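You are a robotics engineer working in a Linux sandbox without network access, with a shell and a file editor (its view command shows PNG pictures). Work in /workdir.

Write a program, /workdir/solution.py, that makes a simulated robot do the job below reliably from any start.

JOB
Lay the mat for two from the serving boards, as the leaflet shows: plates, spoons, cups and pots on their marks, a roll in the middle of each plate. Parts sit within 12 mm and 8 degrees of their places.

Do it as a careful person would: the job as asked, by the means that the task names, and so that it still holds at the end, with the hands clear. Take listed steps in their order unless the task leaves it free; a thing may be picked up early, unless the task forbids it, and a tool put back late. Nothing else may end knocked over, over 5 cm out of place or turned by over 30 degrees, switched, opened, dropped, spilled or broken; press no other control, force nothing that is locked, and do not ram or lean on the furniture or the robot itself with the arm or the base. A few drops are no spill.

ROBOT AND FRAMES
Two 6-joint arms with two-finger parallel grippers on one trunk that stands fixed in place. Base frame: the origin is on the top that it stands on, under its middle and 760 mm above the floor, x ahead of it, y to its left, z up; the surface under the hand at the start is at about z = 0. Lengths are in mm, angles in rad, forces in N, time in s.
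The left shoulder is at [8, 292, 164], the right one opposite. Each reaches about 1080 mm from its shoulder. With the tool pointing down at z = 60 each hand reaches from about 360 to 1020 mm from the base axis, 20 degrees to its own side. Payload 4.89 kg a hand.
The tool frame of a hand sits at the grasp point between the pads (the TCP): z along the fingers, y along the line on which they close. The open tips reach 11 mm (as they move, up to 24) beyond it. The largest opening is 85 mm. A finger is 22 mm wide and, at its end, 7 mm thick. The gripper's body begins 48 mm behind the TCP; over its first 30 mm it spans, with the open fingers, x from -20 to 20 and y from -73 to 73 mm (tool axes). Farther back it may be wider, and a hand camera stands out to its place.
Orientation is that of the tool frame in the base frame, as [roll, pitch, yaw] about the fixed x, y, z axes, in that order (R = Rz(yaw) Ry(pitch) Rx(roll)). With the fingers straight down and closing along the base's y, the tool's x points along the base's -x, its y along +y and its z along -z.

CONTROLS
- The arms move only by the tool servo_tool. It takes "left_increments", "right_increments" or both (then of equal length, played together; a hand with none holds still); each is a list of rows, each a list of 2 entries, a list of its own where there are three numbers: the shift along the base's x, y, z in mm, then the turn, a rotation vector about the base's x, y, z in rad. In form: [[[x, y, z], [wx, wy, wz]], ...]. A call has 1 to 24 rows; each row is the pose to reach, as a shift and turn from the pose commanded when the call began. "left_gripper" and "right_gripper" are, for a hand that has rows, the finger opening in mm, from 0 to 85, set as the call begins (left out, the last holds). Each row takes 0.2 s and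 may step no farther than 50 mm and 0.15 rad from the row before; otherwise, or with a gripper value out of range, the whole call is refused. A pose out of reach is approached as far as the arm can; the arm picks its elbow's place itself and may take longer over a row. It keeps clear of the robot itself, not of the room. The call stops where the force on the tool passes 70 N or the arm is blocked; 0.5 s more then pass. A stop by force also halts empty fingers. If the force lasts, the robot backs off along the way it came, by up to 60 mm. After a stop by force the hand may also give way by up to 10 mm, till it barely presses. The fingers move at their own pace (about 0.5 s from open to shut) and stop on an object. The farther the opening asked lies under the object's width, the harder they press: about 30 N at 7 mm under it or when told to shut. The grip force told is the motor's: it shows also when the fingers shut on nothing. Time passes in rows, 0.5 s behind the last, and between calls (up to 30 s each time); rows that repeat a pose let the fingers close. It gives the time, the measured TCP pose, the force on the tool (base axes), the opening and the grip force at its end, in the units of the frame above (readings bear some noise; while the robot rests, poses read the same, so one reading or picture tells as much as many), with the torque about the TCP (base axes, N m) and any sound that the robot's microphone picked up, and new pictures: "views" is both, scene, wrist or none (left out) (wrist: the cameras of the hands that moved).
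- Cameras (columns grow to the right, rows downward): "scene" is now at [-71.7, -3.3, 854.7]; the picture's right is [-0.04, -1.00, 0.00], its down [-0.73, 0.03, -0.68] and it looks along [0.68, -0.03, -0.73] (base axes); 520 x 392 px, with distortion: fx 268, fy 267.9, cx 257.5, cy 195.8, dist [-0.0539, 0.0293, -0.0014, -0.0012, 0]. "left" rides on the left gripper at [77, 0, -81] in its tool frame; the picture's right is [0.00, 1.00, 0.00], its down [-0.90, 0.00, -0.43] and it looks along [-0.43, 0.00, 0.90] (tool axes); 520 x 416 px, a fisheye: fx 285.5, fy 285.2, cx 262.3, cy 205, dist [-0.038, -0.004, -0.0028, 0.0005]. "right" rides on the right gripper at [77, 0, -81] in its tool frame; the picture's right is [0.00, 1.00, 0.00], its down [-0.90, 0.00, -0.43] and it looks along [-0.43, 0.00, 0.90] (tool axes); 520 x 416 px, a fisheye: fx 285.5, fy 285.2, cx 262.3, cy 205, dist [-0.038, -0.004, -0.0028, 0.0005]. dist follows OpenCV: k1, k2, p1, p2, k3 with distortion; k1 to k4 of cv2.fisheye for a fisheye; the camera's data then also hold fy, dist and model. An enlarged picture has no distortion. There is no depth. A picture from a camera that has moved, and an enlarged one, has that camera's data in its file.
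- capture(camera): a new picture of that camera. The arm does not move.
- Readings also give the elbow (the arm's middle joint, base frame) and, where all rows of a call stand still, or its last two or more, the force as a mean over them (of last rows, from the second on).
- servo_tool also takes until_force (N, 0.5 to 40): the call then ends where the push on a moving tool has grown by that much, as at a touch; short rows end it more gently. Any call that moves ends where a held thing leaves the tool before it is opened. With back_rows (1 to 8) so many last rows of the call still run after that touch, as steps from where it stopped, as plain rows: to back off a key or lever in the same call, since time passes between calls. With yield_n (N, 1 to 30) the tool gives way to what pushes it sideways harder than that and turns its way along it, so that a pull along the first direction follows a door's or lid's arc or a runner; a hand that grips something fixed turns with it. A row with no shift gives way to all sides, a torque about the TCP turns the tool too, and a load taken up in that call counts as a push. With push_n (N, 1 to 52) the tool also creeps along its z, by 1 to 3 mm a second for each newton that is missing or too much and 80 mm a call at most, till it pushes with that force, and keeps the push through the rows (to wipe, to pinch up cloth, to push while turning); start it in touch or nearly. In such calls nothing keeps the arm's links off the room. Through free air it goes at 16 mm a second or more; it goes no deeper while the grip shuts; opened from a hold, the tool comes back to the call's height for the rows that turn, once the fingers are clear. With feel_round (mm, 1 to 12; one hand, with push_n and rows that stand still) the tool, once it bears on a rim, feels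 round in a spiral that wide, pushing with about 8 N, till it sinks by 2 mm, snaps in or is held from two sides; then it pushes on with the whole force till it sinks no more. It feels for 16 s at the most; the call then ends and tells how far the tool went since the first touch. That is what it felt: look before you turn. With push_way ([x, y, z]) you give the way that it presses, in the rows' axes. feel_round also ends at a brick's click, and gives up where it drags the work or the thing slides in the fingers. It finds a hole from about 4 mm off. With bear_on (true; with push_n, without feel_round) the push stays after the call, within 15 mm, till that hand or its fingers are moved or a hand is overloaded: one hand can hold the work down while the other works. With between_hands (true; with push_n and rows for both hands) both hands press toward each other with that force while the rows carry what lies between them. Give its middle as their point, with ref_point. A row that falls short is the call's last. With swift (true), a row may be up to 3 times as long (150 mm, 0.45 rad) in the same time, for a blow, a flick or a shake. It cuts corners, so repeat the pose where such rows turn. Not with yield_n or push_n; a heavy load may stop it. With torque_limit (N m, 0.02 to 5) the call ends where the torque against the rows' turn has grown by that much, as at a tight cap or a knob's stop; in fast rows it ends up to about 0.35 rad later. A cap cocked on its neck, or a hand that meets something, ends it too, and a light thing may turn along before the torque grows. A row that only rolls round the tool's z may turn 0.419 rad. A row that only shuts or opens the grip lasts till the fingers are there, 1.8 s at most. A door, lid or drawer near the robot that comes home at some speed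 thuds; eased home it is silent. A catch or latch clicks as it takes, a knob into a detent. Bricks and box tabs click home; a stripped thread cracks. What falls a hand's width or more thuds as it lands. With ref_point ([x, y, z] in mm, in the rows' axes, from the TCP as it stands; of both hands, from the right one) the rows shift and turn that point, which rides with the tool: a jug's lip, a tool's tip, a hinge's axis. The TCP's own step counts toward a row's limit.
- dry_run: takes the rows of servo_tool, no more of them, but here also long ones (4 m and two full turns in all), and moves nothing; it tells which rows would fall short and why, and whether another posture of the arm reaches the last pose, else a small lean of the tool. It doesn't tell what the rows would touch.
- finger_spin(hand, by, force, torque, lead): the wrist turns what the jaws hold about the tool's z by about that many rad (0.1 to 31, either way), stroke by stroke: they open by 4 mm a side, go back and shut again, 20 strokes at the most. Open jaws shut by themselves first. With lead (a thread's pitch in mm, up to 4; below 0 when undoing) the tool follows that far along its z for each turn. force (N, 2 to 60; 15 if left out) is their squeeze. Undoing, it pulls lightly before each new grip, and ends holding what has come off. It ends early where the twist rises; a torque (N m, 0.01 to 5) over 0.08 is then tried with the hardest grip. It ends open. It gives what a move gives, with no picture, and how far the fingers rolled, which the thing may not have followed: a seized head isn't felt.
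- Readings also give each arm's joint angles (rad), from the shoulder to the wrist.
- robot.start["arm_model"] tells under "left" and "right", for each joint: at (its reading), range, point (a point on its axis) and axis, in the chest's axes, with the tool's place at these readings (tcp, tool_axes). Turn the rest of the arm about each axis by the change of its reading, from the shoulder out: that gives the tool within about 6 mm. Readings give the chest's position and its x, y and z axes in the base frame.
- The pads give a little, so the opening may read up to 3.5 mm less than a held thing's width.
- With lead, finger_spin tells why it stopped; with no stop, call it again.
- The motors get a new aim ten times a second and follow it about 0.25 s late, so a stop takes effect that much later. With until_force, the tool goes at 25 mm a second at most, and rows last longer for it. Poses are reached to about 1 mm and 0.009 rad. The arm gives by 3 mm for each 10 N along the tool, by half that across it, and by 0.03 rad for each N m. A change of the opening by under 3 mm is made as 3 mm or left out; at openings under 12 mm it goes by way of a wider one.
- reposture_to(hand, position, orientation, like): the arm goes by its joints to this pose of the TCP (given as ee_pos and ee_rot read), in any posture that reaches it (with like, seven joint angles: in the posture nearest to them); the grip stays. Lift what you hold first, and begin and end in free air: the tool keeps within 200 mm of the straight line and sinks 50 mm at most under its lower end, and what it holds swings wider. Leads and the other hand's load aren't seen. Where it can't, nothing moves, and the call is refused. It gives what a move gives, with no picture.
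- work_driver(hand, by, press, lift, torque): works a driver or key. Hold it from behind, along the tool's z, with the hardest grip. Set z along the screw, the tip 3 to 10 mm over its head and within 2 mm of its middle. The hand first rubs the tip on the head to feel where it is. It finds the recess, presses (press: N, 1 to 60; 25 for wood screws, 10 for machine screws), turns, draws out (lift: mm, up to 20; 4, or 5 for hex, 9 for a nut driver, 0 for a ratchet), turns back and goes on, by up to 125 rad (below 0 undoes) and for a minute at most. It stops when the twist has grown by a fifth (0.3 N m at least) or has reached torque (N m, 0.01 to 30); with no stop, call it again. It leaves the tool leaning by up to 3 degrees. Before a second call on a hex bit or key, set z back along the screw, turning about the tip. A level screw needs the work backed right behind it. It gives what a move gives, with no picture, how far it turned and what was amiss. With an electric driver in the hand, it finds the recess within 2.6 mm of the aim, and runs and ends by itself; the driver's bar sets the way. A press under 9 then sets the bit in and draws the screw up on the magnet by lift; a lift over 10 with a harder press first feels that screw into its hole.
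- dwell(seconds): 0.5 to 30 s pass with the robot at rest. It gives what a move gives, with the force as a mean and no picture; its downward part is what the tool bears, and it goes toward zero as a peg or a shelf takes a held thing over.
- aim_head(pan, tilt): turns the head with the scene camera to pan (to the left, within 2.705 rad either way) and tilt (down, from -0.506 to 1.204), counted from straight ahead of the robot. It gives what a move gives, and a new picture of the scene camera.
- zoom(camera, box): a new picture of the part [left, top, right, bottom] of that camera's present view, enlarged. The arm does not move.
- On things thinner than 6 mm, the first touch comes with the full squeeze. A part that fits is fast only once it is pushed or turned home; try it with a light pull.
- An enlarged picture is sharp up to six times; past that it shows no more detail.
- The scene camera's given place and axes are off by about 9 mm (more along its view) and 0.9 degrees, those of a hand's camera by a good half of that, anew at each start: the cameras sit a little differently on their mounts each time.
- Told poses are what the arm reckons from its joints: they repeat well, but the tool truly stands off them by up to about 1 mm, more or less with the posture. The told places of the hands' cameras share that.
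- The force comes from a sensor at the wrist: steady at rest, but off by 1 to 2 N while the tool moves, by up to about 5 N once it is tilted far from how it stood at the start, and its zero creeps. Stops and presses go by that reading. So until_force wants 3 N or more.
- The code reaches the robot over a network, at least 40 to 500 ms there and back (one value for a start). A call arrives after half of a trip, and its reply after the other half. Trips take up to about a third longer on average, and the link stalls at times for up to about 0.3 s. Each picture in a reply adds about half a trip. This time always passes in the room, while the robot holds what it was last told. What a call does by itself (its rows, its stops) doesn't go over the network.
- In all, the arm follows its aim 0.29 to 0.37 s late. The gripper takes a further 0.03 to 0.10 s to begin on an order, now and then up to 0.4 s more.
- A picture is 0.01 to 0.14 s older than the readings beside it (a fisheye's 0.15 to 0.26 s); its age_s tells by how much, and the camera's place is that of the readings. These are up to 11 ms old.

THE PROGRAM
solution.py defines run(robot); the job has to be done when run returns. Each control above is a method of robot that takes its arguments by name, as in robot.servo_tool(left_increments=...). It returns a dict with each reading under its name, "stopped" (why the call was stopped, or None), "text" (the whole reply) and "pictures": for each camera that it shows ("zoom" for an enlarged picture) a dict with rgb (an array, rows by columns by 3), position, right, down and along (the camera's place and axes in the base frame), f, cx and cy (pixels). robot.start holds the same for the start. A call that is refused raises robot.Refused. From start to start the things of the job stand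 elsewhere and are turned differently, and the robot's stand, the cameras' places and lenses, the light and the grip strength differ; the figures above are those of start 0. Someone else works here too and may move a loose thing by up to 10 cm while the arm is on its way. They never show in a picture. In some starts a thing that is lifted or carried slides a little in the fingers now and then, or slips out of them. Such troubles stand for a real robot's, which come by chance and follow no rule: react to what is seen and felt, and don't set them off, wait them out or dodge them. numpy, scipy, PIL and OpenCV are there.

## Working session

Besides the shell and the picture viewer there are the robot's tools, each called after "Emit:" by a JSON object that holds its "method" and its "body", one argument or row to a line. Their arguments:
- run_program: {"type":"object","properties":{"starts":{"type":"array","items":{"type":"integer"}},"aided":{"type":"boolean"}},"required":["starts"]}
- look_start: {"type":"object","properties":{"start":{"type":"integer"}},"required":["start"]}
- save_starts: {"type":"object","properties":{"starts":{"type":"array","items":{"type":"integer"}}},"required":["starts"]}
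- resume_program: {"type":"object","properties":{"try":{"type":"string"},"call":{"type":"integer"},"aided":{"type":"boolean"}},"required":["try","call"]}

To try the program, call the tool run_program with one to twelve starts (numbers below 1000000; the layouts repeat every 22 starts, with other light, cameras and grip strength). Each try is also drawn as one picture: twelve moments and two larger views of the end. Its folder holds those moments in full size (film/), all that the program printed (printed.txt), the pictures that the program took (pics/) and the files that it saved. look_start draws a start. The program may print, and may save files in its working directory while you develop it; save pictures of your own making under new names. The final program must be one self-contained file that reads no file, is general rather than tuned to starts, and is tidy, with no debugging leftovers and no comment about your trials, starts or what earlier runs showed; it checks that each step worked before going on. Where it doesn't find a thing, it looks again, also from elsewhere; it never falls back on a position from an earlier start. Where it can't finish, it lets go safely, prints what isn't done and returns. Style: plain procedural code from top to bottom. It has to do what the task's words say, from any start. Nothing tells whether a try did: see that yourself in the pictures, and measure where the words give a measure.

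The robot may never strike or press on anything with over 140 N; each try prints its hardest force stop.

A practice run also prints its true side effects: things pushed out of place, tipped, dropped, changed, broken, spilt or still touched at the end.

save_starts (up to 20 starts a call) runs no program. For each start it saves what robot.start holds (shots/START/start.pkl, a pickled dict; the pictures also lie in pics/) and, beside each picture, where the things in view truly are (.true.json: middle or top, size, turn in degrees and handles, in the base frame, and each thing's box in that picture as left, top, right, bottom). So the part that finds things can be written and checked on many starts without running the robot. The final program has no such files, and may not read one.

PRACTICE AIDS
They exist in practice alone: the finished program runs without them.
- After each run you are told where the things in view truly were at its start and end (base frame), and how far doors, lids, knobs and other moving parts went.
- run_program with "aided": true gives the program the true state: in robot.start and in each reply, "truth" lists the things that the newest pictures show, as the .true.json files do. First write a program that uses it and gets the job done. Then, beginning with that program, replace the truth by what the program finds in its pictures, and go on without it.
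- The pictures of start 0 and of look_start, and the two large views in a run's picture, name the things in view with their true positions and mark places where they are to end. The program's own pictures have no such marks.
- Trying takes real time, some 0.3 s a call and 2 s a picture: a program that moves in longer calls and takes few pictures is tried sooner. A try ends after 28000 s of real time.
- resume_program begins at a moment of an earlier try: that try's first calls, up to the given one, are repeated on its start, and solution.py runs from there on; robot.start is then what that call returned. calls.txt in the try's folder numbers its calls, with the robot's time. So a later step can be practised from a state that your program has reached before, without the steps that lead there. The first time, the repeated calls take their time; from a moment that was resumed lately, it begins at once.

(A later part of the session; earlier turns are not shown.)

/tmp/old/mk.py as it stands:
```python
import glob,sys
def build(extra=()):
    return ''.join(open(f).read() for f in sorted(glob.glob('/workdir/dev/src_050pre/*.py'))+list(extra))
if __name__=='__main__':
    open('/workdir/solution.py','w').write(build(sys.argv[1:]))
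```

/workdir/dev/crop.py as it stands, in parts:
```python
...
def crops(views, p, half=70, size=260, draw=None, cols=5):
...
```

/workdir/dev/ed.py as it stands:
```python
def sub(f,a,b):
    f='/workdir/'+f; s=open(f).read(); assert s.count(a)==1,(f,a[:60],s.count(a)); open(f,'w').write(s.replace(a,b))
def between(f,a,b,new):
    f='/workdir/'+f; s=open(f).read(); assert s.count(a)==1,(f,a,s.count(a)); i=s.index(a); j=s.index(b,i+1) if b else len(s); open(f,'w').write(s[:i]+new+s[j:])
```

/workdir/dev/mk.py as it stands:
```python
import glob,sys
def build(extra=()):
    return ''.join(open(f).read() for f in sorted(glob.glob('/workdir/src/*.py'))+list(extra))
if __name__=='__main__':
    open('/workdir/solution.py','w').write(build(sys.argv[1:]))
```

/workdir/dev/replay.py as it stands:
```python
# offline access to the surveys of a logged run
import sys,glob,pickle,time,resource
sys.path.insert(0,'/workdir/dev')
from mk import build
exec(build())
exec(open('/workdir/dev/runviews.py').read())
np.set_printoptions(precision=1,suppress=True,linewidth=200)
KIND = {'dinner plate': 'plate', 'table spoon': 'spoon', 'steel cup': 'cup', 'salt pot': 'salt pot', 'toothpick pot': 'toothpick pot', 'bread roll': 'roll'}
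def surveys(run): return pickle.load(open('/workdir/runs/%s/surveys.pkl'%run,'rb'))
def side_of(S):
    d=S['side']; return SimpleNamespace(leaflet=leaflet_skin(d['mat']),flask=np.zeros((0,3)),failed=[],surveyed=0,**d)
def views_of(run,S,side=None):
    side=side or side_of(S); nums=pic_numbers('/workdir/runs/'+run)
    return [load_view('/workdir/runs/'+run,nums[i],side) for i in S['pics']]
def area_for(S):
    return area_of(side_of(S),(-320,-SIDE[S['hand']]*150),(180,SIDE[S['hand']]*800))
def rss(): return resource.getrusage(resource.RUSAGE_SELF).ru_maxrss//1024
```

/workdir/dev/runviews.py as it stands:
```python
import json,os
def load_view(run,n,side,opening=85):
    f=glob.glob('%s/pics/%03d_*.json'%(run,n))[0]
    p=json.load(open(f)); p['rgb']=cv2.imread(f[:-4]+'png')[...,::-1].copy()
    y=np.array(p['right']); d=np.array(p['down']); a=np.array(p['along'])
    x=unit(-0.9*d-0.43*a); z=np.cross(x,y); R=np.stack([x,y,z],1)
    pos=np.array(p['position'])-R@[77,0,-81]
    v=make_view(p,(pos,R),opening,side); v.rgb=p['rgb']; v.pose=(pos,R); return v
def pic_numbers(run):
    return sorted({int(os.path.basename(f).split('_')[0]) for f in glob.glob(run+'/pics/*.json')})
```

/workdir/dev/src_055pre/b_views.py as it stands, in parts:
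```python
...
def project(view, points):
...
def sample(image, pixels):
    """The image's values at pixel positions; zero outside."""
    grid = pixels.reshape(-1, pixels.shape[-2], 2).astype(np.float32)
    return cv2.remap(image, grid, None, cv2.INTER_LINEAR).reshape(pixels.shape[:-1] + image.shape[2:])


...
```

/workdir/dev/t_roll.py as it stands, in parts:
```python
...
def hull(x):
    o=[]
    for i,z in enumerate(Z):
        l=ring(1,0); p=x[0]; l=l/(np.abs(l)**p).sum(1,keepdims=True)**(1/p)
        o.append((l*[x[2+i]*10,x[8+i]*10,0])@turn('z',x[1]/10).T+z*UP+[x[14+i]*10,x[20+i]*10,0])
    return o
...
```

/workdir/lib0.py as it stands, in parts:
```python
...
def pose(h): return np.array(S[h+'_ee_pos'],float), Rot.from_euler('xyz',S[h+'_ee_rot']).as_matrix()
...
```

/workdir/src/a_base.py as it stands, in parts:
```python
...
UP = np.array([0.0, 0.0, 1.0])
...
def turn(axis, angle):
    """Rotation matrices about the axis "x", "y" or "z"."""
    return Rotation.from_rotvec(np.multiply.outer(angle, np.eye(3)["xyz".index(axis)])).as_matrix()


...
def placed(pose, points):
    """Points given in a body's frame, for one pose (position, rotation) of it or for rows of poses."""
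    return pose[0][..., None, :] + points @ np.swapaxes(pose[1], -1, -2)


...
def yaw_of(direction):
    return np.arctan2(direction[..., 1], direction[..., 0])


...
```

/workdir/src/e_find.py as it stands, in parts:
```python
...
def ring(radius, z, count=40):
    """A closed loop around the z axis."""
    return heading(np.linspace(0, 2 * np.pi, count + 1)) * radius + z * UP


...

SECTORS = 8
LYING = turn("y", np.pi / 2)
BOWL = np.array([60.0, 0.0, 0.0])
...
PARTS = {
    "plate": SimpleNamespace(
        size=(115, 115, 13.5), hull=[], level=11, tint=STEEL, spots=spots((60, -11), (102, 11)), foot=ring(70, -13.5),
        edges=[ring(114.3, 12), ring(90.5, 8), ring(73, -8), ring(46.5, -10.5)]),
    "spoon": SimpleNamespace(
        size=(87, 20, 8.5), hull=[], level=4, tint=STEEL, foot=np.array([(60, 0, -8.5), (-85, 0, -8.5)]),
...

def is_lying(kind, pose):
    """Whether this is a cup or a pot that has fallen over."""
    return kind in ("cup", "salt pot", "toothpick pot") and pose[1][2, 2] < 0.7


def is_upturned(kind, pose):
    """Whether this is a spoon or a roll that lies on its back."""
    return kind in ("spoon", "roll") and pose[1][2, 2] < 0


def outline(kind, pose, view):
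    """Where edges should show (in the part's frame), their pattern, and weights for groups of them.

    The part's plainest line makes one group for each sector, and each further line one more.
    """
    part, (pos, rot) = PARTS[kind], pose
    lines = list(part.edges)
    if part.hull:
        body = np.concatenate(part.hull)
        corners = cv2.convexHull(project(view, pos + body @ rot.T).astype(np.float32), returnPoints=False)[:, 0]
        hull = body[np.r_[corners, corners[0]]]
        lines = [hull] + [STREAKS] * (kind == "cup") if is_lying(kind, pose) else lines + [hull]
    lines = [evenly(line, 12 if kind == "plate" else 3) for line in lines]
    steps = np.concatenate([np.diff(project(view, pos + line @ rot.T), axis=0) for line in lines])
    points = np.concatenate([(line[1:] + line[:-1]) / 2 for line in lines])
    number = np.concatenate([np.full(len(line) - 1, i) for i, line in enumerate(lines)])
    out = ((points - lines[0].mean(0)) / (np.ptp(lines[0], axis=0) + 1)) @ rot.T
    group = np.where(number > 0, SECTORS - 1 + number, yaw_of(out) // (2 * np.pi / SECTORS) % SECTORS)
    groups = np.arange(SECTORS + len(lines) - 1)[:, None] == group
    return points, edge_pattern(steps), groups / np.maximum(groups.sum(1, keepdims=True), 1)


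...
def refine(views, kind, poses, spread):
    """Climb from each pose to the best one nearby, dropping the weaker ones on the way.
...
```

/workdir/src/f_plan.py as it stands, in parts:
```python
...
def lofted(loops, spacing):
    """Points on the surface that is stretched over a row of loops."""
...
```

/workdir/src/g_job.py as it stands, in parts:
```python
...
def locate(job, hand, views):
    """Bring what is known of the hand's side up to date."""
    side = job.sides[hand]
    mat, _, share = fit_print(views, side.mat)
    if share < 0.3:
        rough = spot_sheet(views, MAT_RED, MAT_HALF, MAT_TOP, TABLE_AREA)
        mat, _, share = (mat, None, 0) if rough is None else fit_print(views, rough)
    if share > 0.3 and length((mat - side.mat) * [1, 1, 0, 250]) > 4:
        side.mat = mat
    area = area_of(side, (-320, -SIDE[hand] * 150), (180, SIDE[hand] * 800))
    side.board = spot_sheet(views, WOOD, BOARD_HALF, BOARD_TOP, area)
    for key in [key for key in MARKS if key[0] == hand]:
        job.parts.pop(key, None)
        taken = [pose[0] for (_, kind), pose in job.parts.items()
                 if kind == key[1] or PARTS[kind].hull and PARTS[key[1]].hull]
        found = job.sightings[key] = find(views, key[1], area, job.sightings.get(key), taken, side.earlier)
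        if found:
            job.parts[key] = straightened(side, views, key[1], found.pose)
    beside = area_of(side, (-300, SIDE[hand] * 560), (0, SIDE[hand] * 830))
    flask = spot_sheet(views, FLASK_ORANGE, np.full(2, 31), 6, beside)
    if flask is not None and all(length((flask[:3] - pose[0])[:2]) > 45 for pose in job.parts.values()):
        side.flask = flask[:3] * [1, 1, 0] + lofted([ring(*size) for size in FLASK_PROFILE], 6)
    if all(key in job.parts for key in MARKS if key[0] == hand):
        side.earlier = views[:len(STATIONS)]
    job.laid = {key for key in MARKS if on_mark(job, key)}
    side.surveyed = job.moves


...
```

View /workdir/v/crop.png

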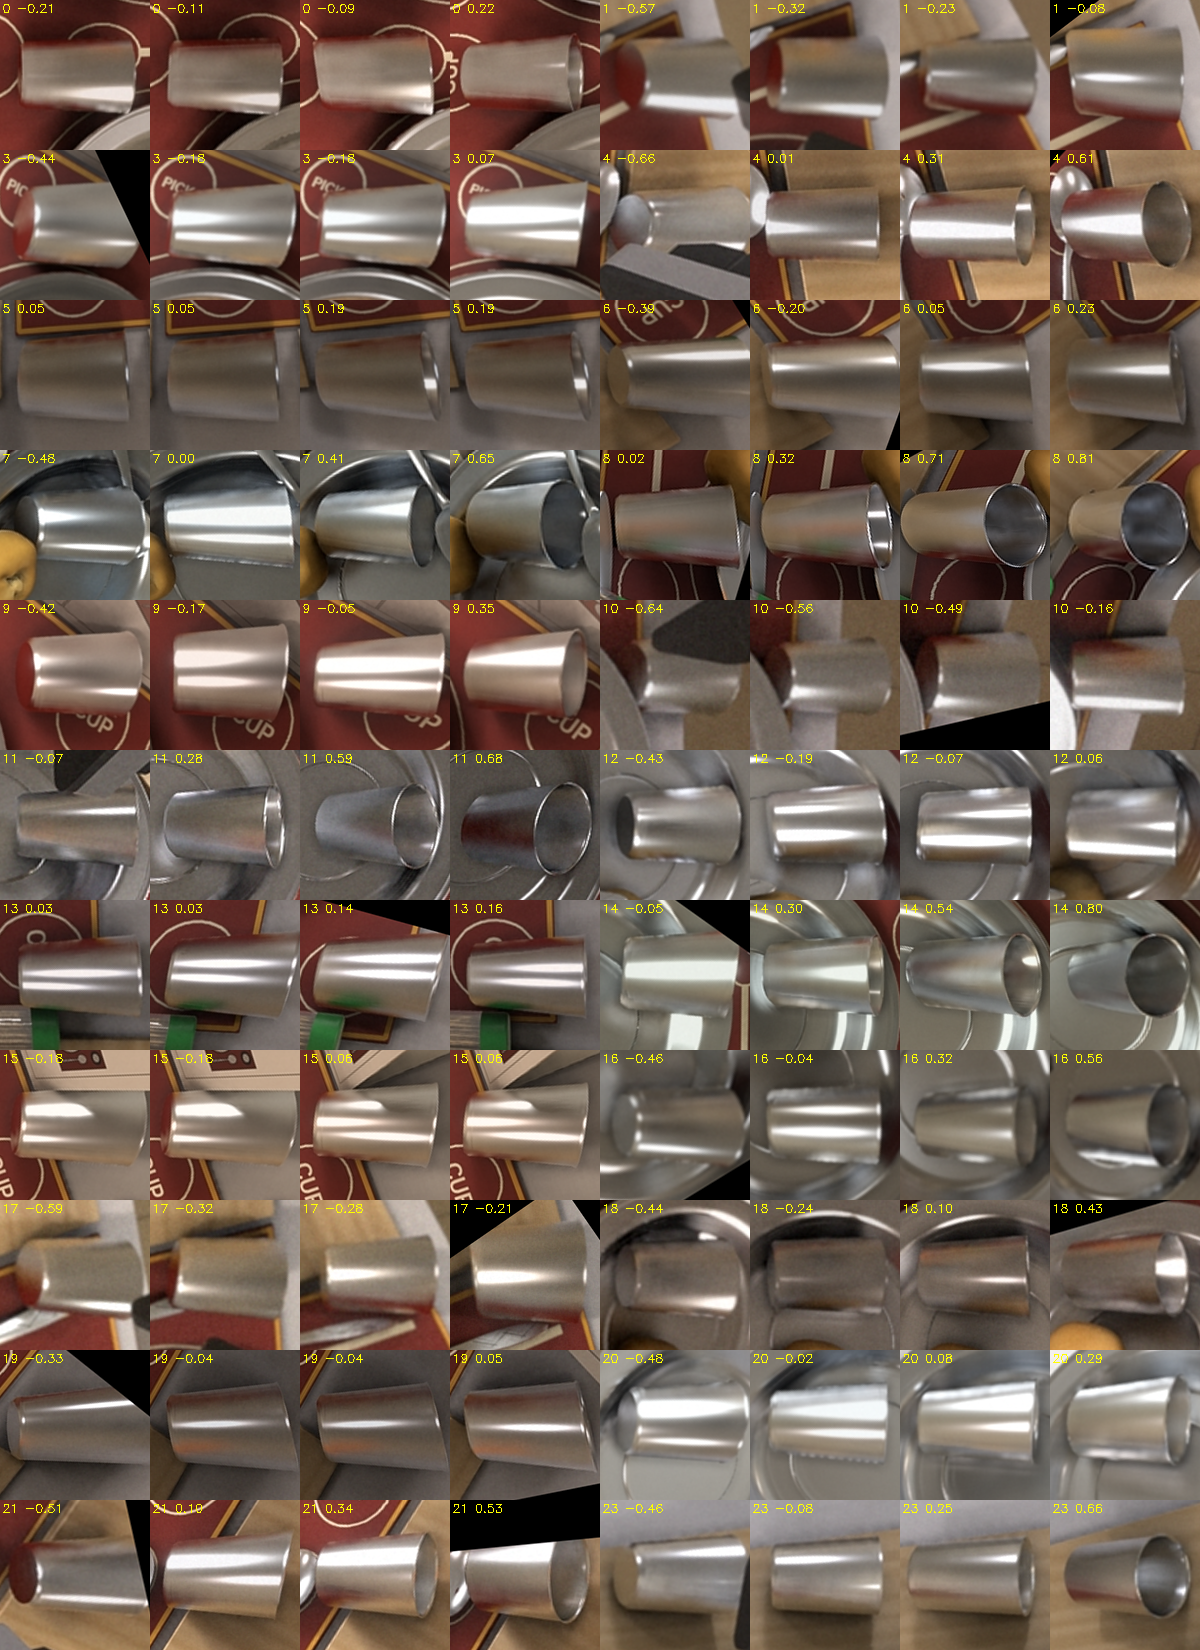

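```bash
cd /workdir; cat > dev/t_ends.py <<'E'
exec(open('/workdir/dev/replay.py').read())
from multiprocessing import Pool
cv2.setNumThreads(1)
def shades(views,points):
    rows=[sample(v.logs,project(v,points))[:,1] for v in views if sample(v.free,project(v,points)).min()>0.9]
    return np.reshape(rows,(len(rows),len(points)))
R=pickle.load(open('/workdir/dev/lying2.pkl','rb'))
ARC=ring(18,0)[16:25]
for n,r in enumerate(R):
    if r['kind']!='salt pot': continue
    S=surveys(r['run'])[r['i']]; S['pics']=S['pics'][:7]; views=views_of(r['run'],S); pos,rot=r['pose']
    rot=turn('z',yaw_of(rot[:,2]))@LYING
    zs=np.array([-31,-29,-27,-25,-20,-15,10,15,20,25,27,29,31])
    pts=(ARC+zs[:,None,None]*UP).reshape(-1,3)
    s=shades(views,placed((pos,rot),pts)).reshape(-1,len(zs),len(ARC))
    d=np.abs(s-np.median(s[:,4:9],1,keepdims=True)).mean((0,2)) if len(s) else np.zeros(len(zs))
    print(n,len(s),(d*100).astype(int),'%.2f %.2f'%(d[:4].mean(),d[-4:].mean()))
def work(a):
    run,i=a; S=surveys(run)[i]; S['pics']=S['pics'][:7]; views=views_of(run,S); out=[]
    for kind in ('cup','salt pot'):
        key=(S['hand'],kind)
        if key in S['parts'] and not is_lying(kind,S['parts'][key]):
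            size=PARTS[kind].size; pts=lofted([ring(0,size[2]-2),ring(0.72*size[0],size[2]-2)],1.5)
            s=shades(views,placed(S['parts'][key],pts)); sp=np.sort(np.diff(np.percentile(s,[5,95],axis=1),axis=0)[0]) if len(s) else np.zeros(0)
            out.append((kind,np.median(sp) if len(sp) else -1,run,i,(sp*100).astype(int)))
    return out
jobs=[]
for d in sorted(glob.glob('/workdir/runs/056_*')+glob.glob('/workdir/runs/043_*')+['/workdir/runs/054_start9']):
    run=d.split('/')[-1]
    try: SS=surveys(run); pic_numbers(d)
    except Exception: continue
    jobs+=[(run,i) for i in sorted({0,1,len(SS)-2,len(SS)-1}|(set(range(9,len(SS))) if run in('056_start98','054_start9') else set()))]
with Pool(2) as p: res=sum(p.map(work,jobs,1),[])
for kind in ('cup','salt pot'):
    L=sorted([r for r in res if r[0]==kind],key=lambda r:r[1]); print(kind,len(L))
    for r in L[:14]: print('  %.2f'%r[1],*r[2:])
E
OMP_NUM_THREADS=1 timeout 570 python dev/t_ends.py
```

```text
32 2 [ 0  0  0  0  0  1  0  0  0  6 28 30 31] 0.01 0.24
33 2 [48 45 18  2  0  0  0  0  0  1  1  2  2] 0.29 0.02
34 3 [46 44 32 12  3  2  9  4  5  5  6  6  6] 0.34 0.06
35 5 [47 35 10  1  0  0  1  0  0  0  1  1  1] 0.24 0.01
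36 1 [ 0  0  0  0  0  0  0  0  0  4 38 45 47] 0.00 0.34
37 4 [ 1  1  1  1  1  0  0  0  0  8 21 22 19] 0.01 0.18
38 3 [ 0  0  0  0  0  0  0  0  0  6 40 47 48] 0.01 0.36
39 4 [40 39 29  5  0  0  8  1  0  0  0  0  0] 0.29 0.01
40 3 [ 1  1  1  1  1  0  0  0  0  4 29 39 40] 0.01 0.28
41 5 [ 3  2  2  2  2  1  0  0  0  9 22 25 23] 0.03 0.20
42 4 [ 0  0  0  0  0  1  0  0  0  5 54 71 68] 0.01 0.50
43 4 [ 0  0  0  0  0  1  0  0  0  5 52 71 67] 0.00 0.49
44 5 [50 46 27  5  0  0  2  0  0  1  1  1  3] 0.33 0.02
cup 110
  0.41 054_start9 1 [36 40 67]
  0.42 056_start98 10 [42]
  0.43 056_start94 1 [36 50]
  0.44 056_start101 1 [35 51]
  0.45 043_start85 1 [33 44 52]
  0.45 056_start98 11 [45]
  0.46 056_start98 14 [45]
  0.47 056_start98 9 [46]
  0.47 043_start93 1 [35 46 63]
  0.47 043_start84 1 [39 47 58]
  0.49 056_start97 1 [44 48 66]
  0.49 056_start95 1 [43 49 54]
  0.51 043_start93 0 [36 51 66]
  0.51 056_start105 1 [39 51 60]
salt pot 53
  0.02 054_start9 16 [1]
  0.02 054_start9 18 [1]
  0.02 054_start9 23 [1]
  0.02 054_start9 17 [1]
  0.67 056_start100 0 [62 66 82]
  0.69 043_start70 0 [60 77]
  0.69 054_start9 9 [68 69 78]
  0.70 056_start97 7 [60 64 74 88]
  0.70 056_start101 0 [56 69 78]
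  0.71 056_start97 0 [61 63 78 88]
  0.72 054_start9 0 [69 71 78]
  0.72 054_start9 10 [68 72 79]
  0.72 043_start85 0 [71 73]
  0.73 043_start85 13 [68 76]
```

```bash
cd /workdir; python - <<'E'
s=open('dev/t_ends.py').read()
s=s[:s.index("R=pickle")]+s[s.index("def work"):]
s=s.replace("for kind in ('cup','salt pot'):\n        key","for kind in ('cup','salt pot'):\n        key").replace("0.72*size[0]","RAD*size[0]").replace("[5,95]","PCT").replace("def work","RAD=float(sys.argv[1]); PCT=eval(sys.argv[2])\ndef work").replace("L[:14]","L[:9]")
open('dev/t_ends2.py','w').write(s)
E
OMP_NUM_THREADS=1 timeout 280 python dev/t_ends2.py 0.62 '[15,85]'; OMP_NUM_THREADS=1 timeout 280 python dev/t_ends2.py 0.7 '[25,75]'
```

```text
cup 110
  0.14 056_start98 10 [13]
  0.15 056_start98 11 [15]
  0.15 056_start98 14 [15]
  0.15 056_start98 9 [15]
  0.23 056_start105 1 [20 22 33]
  0.23 043_start93 0 [20 22 38]
  0.25 056_start95 1 [19 24 34]
  0.25 056_start101 1 [16 33]
  0.25 054_start9 1 [20 25 28]
salt pot 53
  0.01 054_start9 17 [0]
  0.01 054_start9 18 [0]
  0.01 054_start9 16 [0]
  0.01 054_start9 23 [1]
  0.34 056_start98 13 [15 51]
  0.35 056_start98 12 [16 54]
  0.36 056_start98 15 [16 55]
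  0.36 043_start85 13 [18 53]
  0.37 056_start100 14 [26 48]
cup 110
  0.11 056_start98 11 [10]
  0.11 056_start98 10 [10]
  0.12 056_start98 14 [11]
  0.12 056_start98 9 [11]
  0.16 043_start93 0 [14 15 26]
  0.16 056_start99 1 [16 16 25]
  0.17 056_start95 1 [13 16 24]
  0.17 056_start105 1 [13 16 24]
  0.18 056_start103 1 [17 17 29]
salt pot 53
  0.01 054_start9 16 [0]
  0.01 054_start9 17 [0]
  0.01 054_start9 18 [0]
  0.01 054_start9 23 [0]
  0.24 056_start97 0 [14 22 24 35]
  0.25 056_start97 7 [16 23 26 34]
  0.25 054_start9 0 [16 24 26]
  0.25 043_start87 0 [24 25 39]
  0.25 054_start9 9 [16 25 25]
```

```bash
cd /workdir; python - <<'E'
s=open('dev/t_ends2.py').read()
s=s.replace("sp=np.sort(np.diff(np.percentile(s,[5,95],axis=1),axis=0)[0])","sp=np.sort(rough(s,pts))").replace("def work","""def rough(s,pts):
    r=s.T-pts@np.linalg.lstsq(pts,s.T,rcond=None)[0]
    return np.diff(np.percentile(r,PCT,axis=0),axis=0)[0]
def work""")
open('dev/t_ends3.py','w').write(s)
E
OMP_NUM_THREADS=1 timeout 280 python dev/t_ends3.py 0.62 '[10,90]'; OMP_NUM_THREADS=1 timeout 280 python dev/t_ends3.py 0.68 '[15,85]'
```

```text
cup 110
  0.17 056_start98 10 [16]
  0.18 056_start98 11 [18]
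  0.19 056_start98 9 [18]
  0.19 056_start98 14 [19]
  0.30 056_start101 1 [20 39]
  0.30 043_start84 1 [21 30 45]
  0.31 056_start94 1 [30 32]
  0.32 056_start95 1 [24 31 41]
  0.32 054_start9 1 [26 31 32]
salt pot 53
  0.01 054_start9 16 [1]
  0.01 054_start9 17 [1]
  0.01 054_start9 18 [1]
  0.01 054_start9 23 [1]
  0.46 043_start85 13 [27 64]
  0.47 056_start98 15 [23 70]
  0.49 056_start98 13 [26 71]
  0.49 056_start100 14 [35 63]
  0.51 043_start93 12 [39 61]
cup 110
  0.17 056_start98 10 [16]
  0.18 056_start98 11 [17]
  0.18 056_start98 14 [17]
  0.19 056_start98 9 [18]
  0.23 056_start105 1 [21 23 34]
  0.25 056_start95 1 [21 24 36]
  0.27 056_start101 1 [17 35]
  0.27 054_start9 1 [23 27 30]
  0.28 043_start84 1 [18 28 44]
salt pot 53
  0.01 054_start9 18 [0]
  0.01 054_start9 16 [0]
  0.01 054_start9 17 [1]
  0.01 054_start9 23 [1]
  0.40 043_start85 13 [21 58]
  0.43 056_start97 0 [29 41 43 64]
  0.43 056_start97 7 [34 42 43 62]
  0.43 056_start98 15 [21 65]
  0.44 054_start9 10 [36 43 44]
```

```bash
cd /workdir; python - <<'E'
exec(open('dev/ed.py').read())
between('src/e_find.py','def is_lying','def outline','''def is_lying(kind, pose):
    """Whether this is a cup or a pot that lies on its side."""
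    return kind in VESSELS and abs(pose[1][2, 2]) < 0.7


def is_upturned(kind, pose):
    """Whether a part lies on its back or stands on its head."""
    return pose[1][2, 2] < 0 and not is_lying(kind, pose)


''')
sub('src/e_find.py','''SECTORS = 8
''','''VESSELS = ("cup", "salt pot", "toothpick pot")
SECTORS = 8
''')
sub('src/e_find.py','''    lines = list(part.edges)
''','''    lines = part.hull[-1:] if kind in VESSELS and is_upturned(kind, pose) else part.edges
''')
sub('src/g_job.py','''                 if kind == key[1] or PARTS[kind].hull and PARTS[key[1]].hull]''','''                 if kind == key[1] or PARTS[kind].hull and PARTS[key[1]].hull]''')
E
cat > dev/t_ends4.py <<'E'
exec(open('/workdir/dev/replay.py').read())
from multiprocessing import Pool
cv2.setNumThreads(1)
def shades(views,points):
    rows=[sample(v.logs,project(v,points))[:,1] for v in views if sample(v.free,project(v,points)).min()>0.9]
    return np.reshape(rows,(len(rows),len(points)))
def work(a):
    run,i=a; S=surveys(run)[i]; S['pics']=S['pics'][:7]; views=views_of(run,S); out=[]
    for kind in ('cup','salt pot'):
        key=(S['hand'],kind)
        if key in S['parts'] and not is_lying(kind,S['parts'][key]):
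            size=PARTS[kind].size; pos,rot=S['parts'][key]
            up=refine(views,kind,[(pos,rot)],(2,2,2,.03,.03,0))
            dn=refine(views,kind,[(pos,rot@turn('x',np.pi))],(3,3,3,.03,.03,0))
            loop=PARTS[kind].hull[-1]; pts=lofted([loop*UP,loop*[.75,.75,1]],1.5)
            s=shades(views,placed(dn.pose,pts)); r=s.T-pts@np.linalg.lstsq(pts,s.T,rcond=None)[0] if len(s) else np.zeros((2,1))
            sp=np.sort(np.diff(np.percentile(r,[5,95],axis=0),axis=0)[0])
            out.append((kind,np.median(sp),run,i,(sp*100).astype(int),'%.2f %.2f'%(up.score,dn.score),dn.pose[0]-pos,dn.score/up.score))
    return out
jobs=[]
for d in sorted(sum((glob.glob('/workdir/runs/'+p) for p in sys.argv[1].split(',')),[])):
    run=d.split('/')[-1]
    try: SS=surveys(run); pic_numbers(d)
    except Exception: continue
    jobs+=[(run,i) for i in sorted({0,1,len(SS)-2,len(SS)-1}|(set(range(9,len(SS))) if run in('056_start98','054_start9') else set(range(len(SS))) if len(sys.argv)>2 else set()))]
with Pool(2) as p: res=sum(p.map(work,jobs,1),[])
pickle.dump(res,open('/workdir/dev/ends4.pkl','wb'))
for kind in ('cup','salt pot'):
    L=sorted([r for r in res if r[0]==kind],key=lambda r:r[1]); print(kind,len(L))
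    for r in L[:9]: print('  %.2f'%r[1],*r[2:-1])
    print(' by ratio')
    for r in sorted(L,key=lambda r:-r[-1])[:8]: print('  %.2f'%r[1],*r[2:-1])
E
OMP_NUM_THREADS=1 timeout 570 python dev/t_ends4.py '056_*,043_*,054_start9'
```

```text
cup 110
  0.19 056_start98 9 [18] 0.32 0.14 [-4.3  1.8  1.1]
  0.19 056_start98 10 [18] 0.31 0.13 [-5.   1.9  3.9]
  0.20 056_start98 14 [19] 0.33 0.14 [-4.5  1.5  1.6]
  0.20 056_start98 11 [20] 0.24 0.14 [-4.5  1.7  1.2]
  0.23 054_start9 1 [20 23 41] 0.24 0.04 [ 9.4 -4.3 -2.7]
  0.25 056_start101 1 [24 25] 0.26 0.05 [ 9.6  0.2 -3.8]
  0.26 043_start84 1 [18 25 30] 0.28 0.04 [3.5 2.1 4.8]
  0.26 043_start85 1 [21 26 35] 0.24 0.07 [13.6  2.4 -3.9]
  0.27 056_start105 1 [24 27 33] 0.37 0.06 [10.7 -3.8 -4. ]
 by ratio
  0.20 056_start98 11 [20] 0.24 0.14 [-4.5  1.7  1.2]
  0.65 043_start93 12 [65] 0.39 0.19 [ 0.5  6.4 11.1]
  0.41 043_start70 1 [36 45] 0.47 0.21 [ 9.6  6.3 -1.2]
  0.88 056_start95 14 [88] 0.37 0.16 [3.8 5.2 5.8]
  0.19 056_start98 9 [18] 0.32 0.14 [-4.3  1.8  1.1]
  0.19 056_start98 10 [18] 0.31 0.13 [-5.   1.9  3.9]
  0.46 043_start90 0 [27 65] 0.39 0.17 [ 5.7 -2.5  3.9]
  0.20 056_start98 14 [19] 0.33 0.14 [-4.5  1.5  1.6]
salt pot 53
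  0.01 054_start9 16 [1] 0.45 0.49 [-0.5  0.3 -1.7]
  0.01 054_start9 18 [1] 0.39 0.49 [-0.8  1.  -0.7]
  0.01 054_start9 23 [1] 0.42 0.48 [-0.6  0.1 -1.8]
  0.02 054_start9 17 [1] 0.44 0.48 [ 0.1  0.  -3.1]
  0.38 043_start70 0 [35 40] 0.32 0.17 [ 0.7 -1.3 -3.9]
  0.43 043_start92 0 [41 43 76] 0.33 0.14 [ 1.2 -1.2 -5.3]
  0.52 056_start102 0 [49 52 54] 0.34 0.21 [-1.4 -2.4 -4.1]
  0.54 043_start83 0 [52 54 76] 0.33 0.19 [ 8.  -2.1 -8.4]
  0.56 043_start93 0 [53 57] 0.38 0.21 [ 0.1 -0.6 -4.9]
 by ratio
  0.01 054_start9 18 [1] 0.39 0.49 [-0.8  1.  -0.7]
  0.01 054_start9 23 [1] 0.42 0.48 [-0.6  0.1 -1.8]
  0.76 043_start88 0 [74 76] 0.32 0.37 [-0.4 -0.4 -4. ]
  0.02 054_start9 17 [1] 0.44 0.48 [ 0.1  0.  -3.1]
  0.01 054_start9 16 [1] 0.45 0.49 [-0.5  0.3 -1.7]
  0.69 043_start70 13 [69] 0.33 0.33 [ 0.5 -1.2 -1.4]
  0.73 056_start99 0 [63 73 78] 0.35 0.35 [-0.1 -0.7 -4.4]
  0.77 043_start83 14 [77] 0.37 0.33 [ 0.5 -0.3 -1. ]
```

```bash
cd /workdir; cat > dev/t_l10.py <<'E'
exec(open('/workdir/dev/crop.py').read().split("if __name__")[0])
run='056_start98'; SS=surveys(run)
S=SS[10]; side=side_of(S); views=views_of(run,S,side)
pose=S['parts']['left','cup']; p=np.array([646,221,40.])
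a=crops(views,p,55,330,[('cup',(p,turn('x',np.pi)),(0,255,0))],cols=4)
S=SS[1]; side=side_of(S); S=surveys('056_start105')[1];  views=views_of('056_start105',S); pose=S['parts']['left','cup']
b=crops(views,pose[0],55,330,[('cup',pose,(0,255,0))],cols=4)
cv2.imwrite('/workdir/v/crop.png',np.vstack([a[:660],b[:330]]))
E
OMP_NUM_THREADS=1 python dev/t_l10.py
```

```text
(no output)
```

View /workdir/v/crop.png

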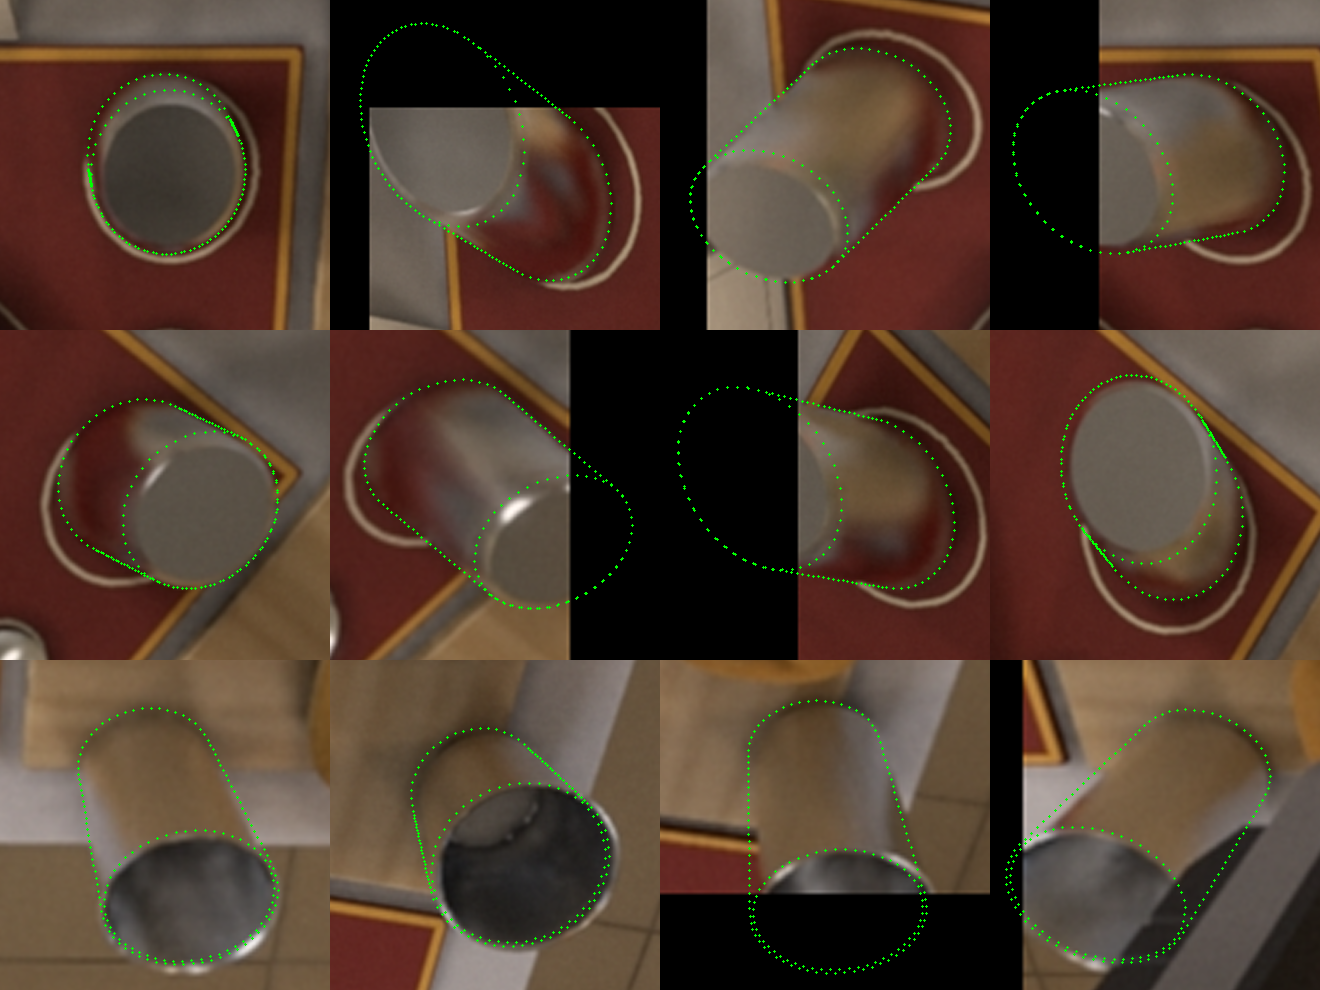

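```bash
cd /workdir; cat > dev/t_ends5.py <<'E'
exec(open('/workdir/dev/replay.py').read())
from multiprocessing import Pool
cv2.setNumThreads(1)
OPT=[(13,.7),(14.5,.7),(14.5,.9),(16,.7)]
def work(a):
    run,i=a; S=surveys(run)[i]; views=views_of(run,S); out=[]
    for kind in ('cup','salt pot'):
        key=(S['hand'],kind)
        if key in S['parts'] and not is_lying(kind,S['parts'][key]):
            size=PARTS[kind].size; res=[]
            for rad,share in OPT:
                pts=placed(S['parts'][key],lofted([ring(0,size[2]-2),ring(min(rad,13) if kind!='cup' else rad,size[2]-2)],1.5)); sp=[]
                for v in views:
                    px=project(v,pts); free=sample(v.free,px)>0.9
                    if free.mean()>share: sp.append(np.ptp(np.percentile(sample(v.logs,px)[free,1],[5,95])))
                res.append(np.sort(sp or [9]))
            out.append((kind,run,i,res))
    return out
jobs=[]
for d in sorted(sum((glob.glob('/workdir/runs/'+p) for p in sys.argv[1].split(',')),[])):
    run=d.split('/')[-1]
    try: SS=surveys(run); pic_numbers(d)
    except Exception: continue
    jobs+=[(run,i) for i in sorted({0,1,len(SS)//2,len(SS)//2+1,len(SS)-2,len(SS)-1}|(set(range(9,len(SS))) if run in('056_start98','054_start9') else set(range(len(SS))) if len(sys.argv)>2 else set()))]
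with Pool(2) as p: res=sum(p.map(work,jobs,1),[])
pickle.dump(res,open('/workdir/dev/ends5.pkl','wb'))
for kind in ('cup','salt pot'):
  for j,o in enumerate(OPT[:4 if kind=='cup' else 1]):
    L=sorted([r for r in res if r[0]==kind],key=lambda r:r[3][j][0]); print(kind,len(L),o)
    for r in L[:9]: print('  ',r[1],r[2],(r[3][j]*100).astype(int))
E
OMP_NUM_THREADS=1 timeout 570 python dev/t_ends5.py '056_*,043_*,054_start9'
```

```text
cup 152 (13, 0.7)
   056_start98 10 [ 2  3 16]
   056_start98 11 [17]
   056_start98 9 [17]
   056_start98 14 [18]
   043_start84 8 [18 35 44 46]
   056_start101 1 [20 32 35 43]
   043_start90 1 [20 42 46]
   054_start9 22 [20 37 56 58 69 72]
   043_start85 1 [20 41 42]
cup 152 (14.5, 0.7)
   056_start98 10 [ 3  3 17]
   056_start98 11 [19]
   056_start98 14 [19]
   056_start98 9 [19]
   054_start9 22 [20 40 57 60 69 79]
   056_start101 1 [21 35 40 43]
   054_start9 12 [21 37 79]
   043_start88 11 [21 49 79]
   043_start84 8 [22 36 51 72]
cup 152 (14.5, 0.9)
   056_start98 10 [ 3  3 17]
   056_start98 11 [19]
   056_start98 14 [19]
   056_start98 9 [19]
   056_start101 1 [21 40 43]
   043_start88 11 [21 79]
   043_start84 1 [22 31 44]
   043_start85 12 [23 64 83]
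   043_start85 1 [23 41 44]
cup 152 (16, 0.7)
   056_start98 10 [ 3  3 18]
   056_start98 11 [19]
   056_start98 14 [20]
   056_start98 9 [20]
   054_start9 12 [22 38 82]
   056_start101 1 [23 38 43 44]
   056_start103 13 [24 55 86]
   043_start88 11 [24 54 86]
   043_start84 1 [25 33 49]
salt pot 74 (13, 0.7)
   054_start9 17 [1 1 1 2]
   054_start9 18 [1 1]
   054_start9 16 [1 1]
   054_start9 23 [1 1]
   056_start96 13 [42 62 92]
   056_start99 15 [43 77 90]
   056_start105 14 [47 97]
   043_start85 13 [50 69 76]
   043_start70 7 [52 59 75 83]
```

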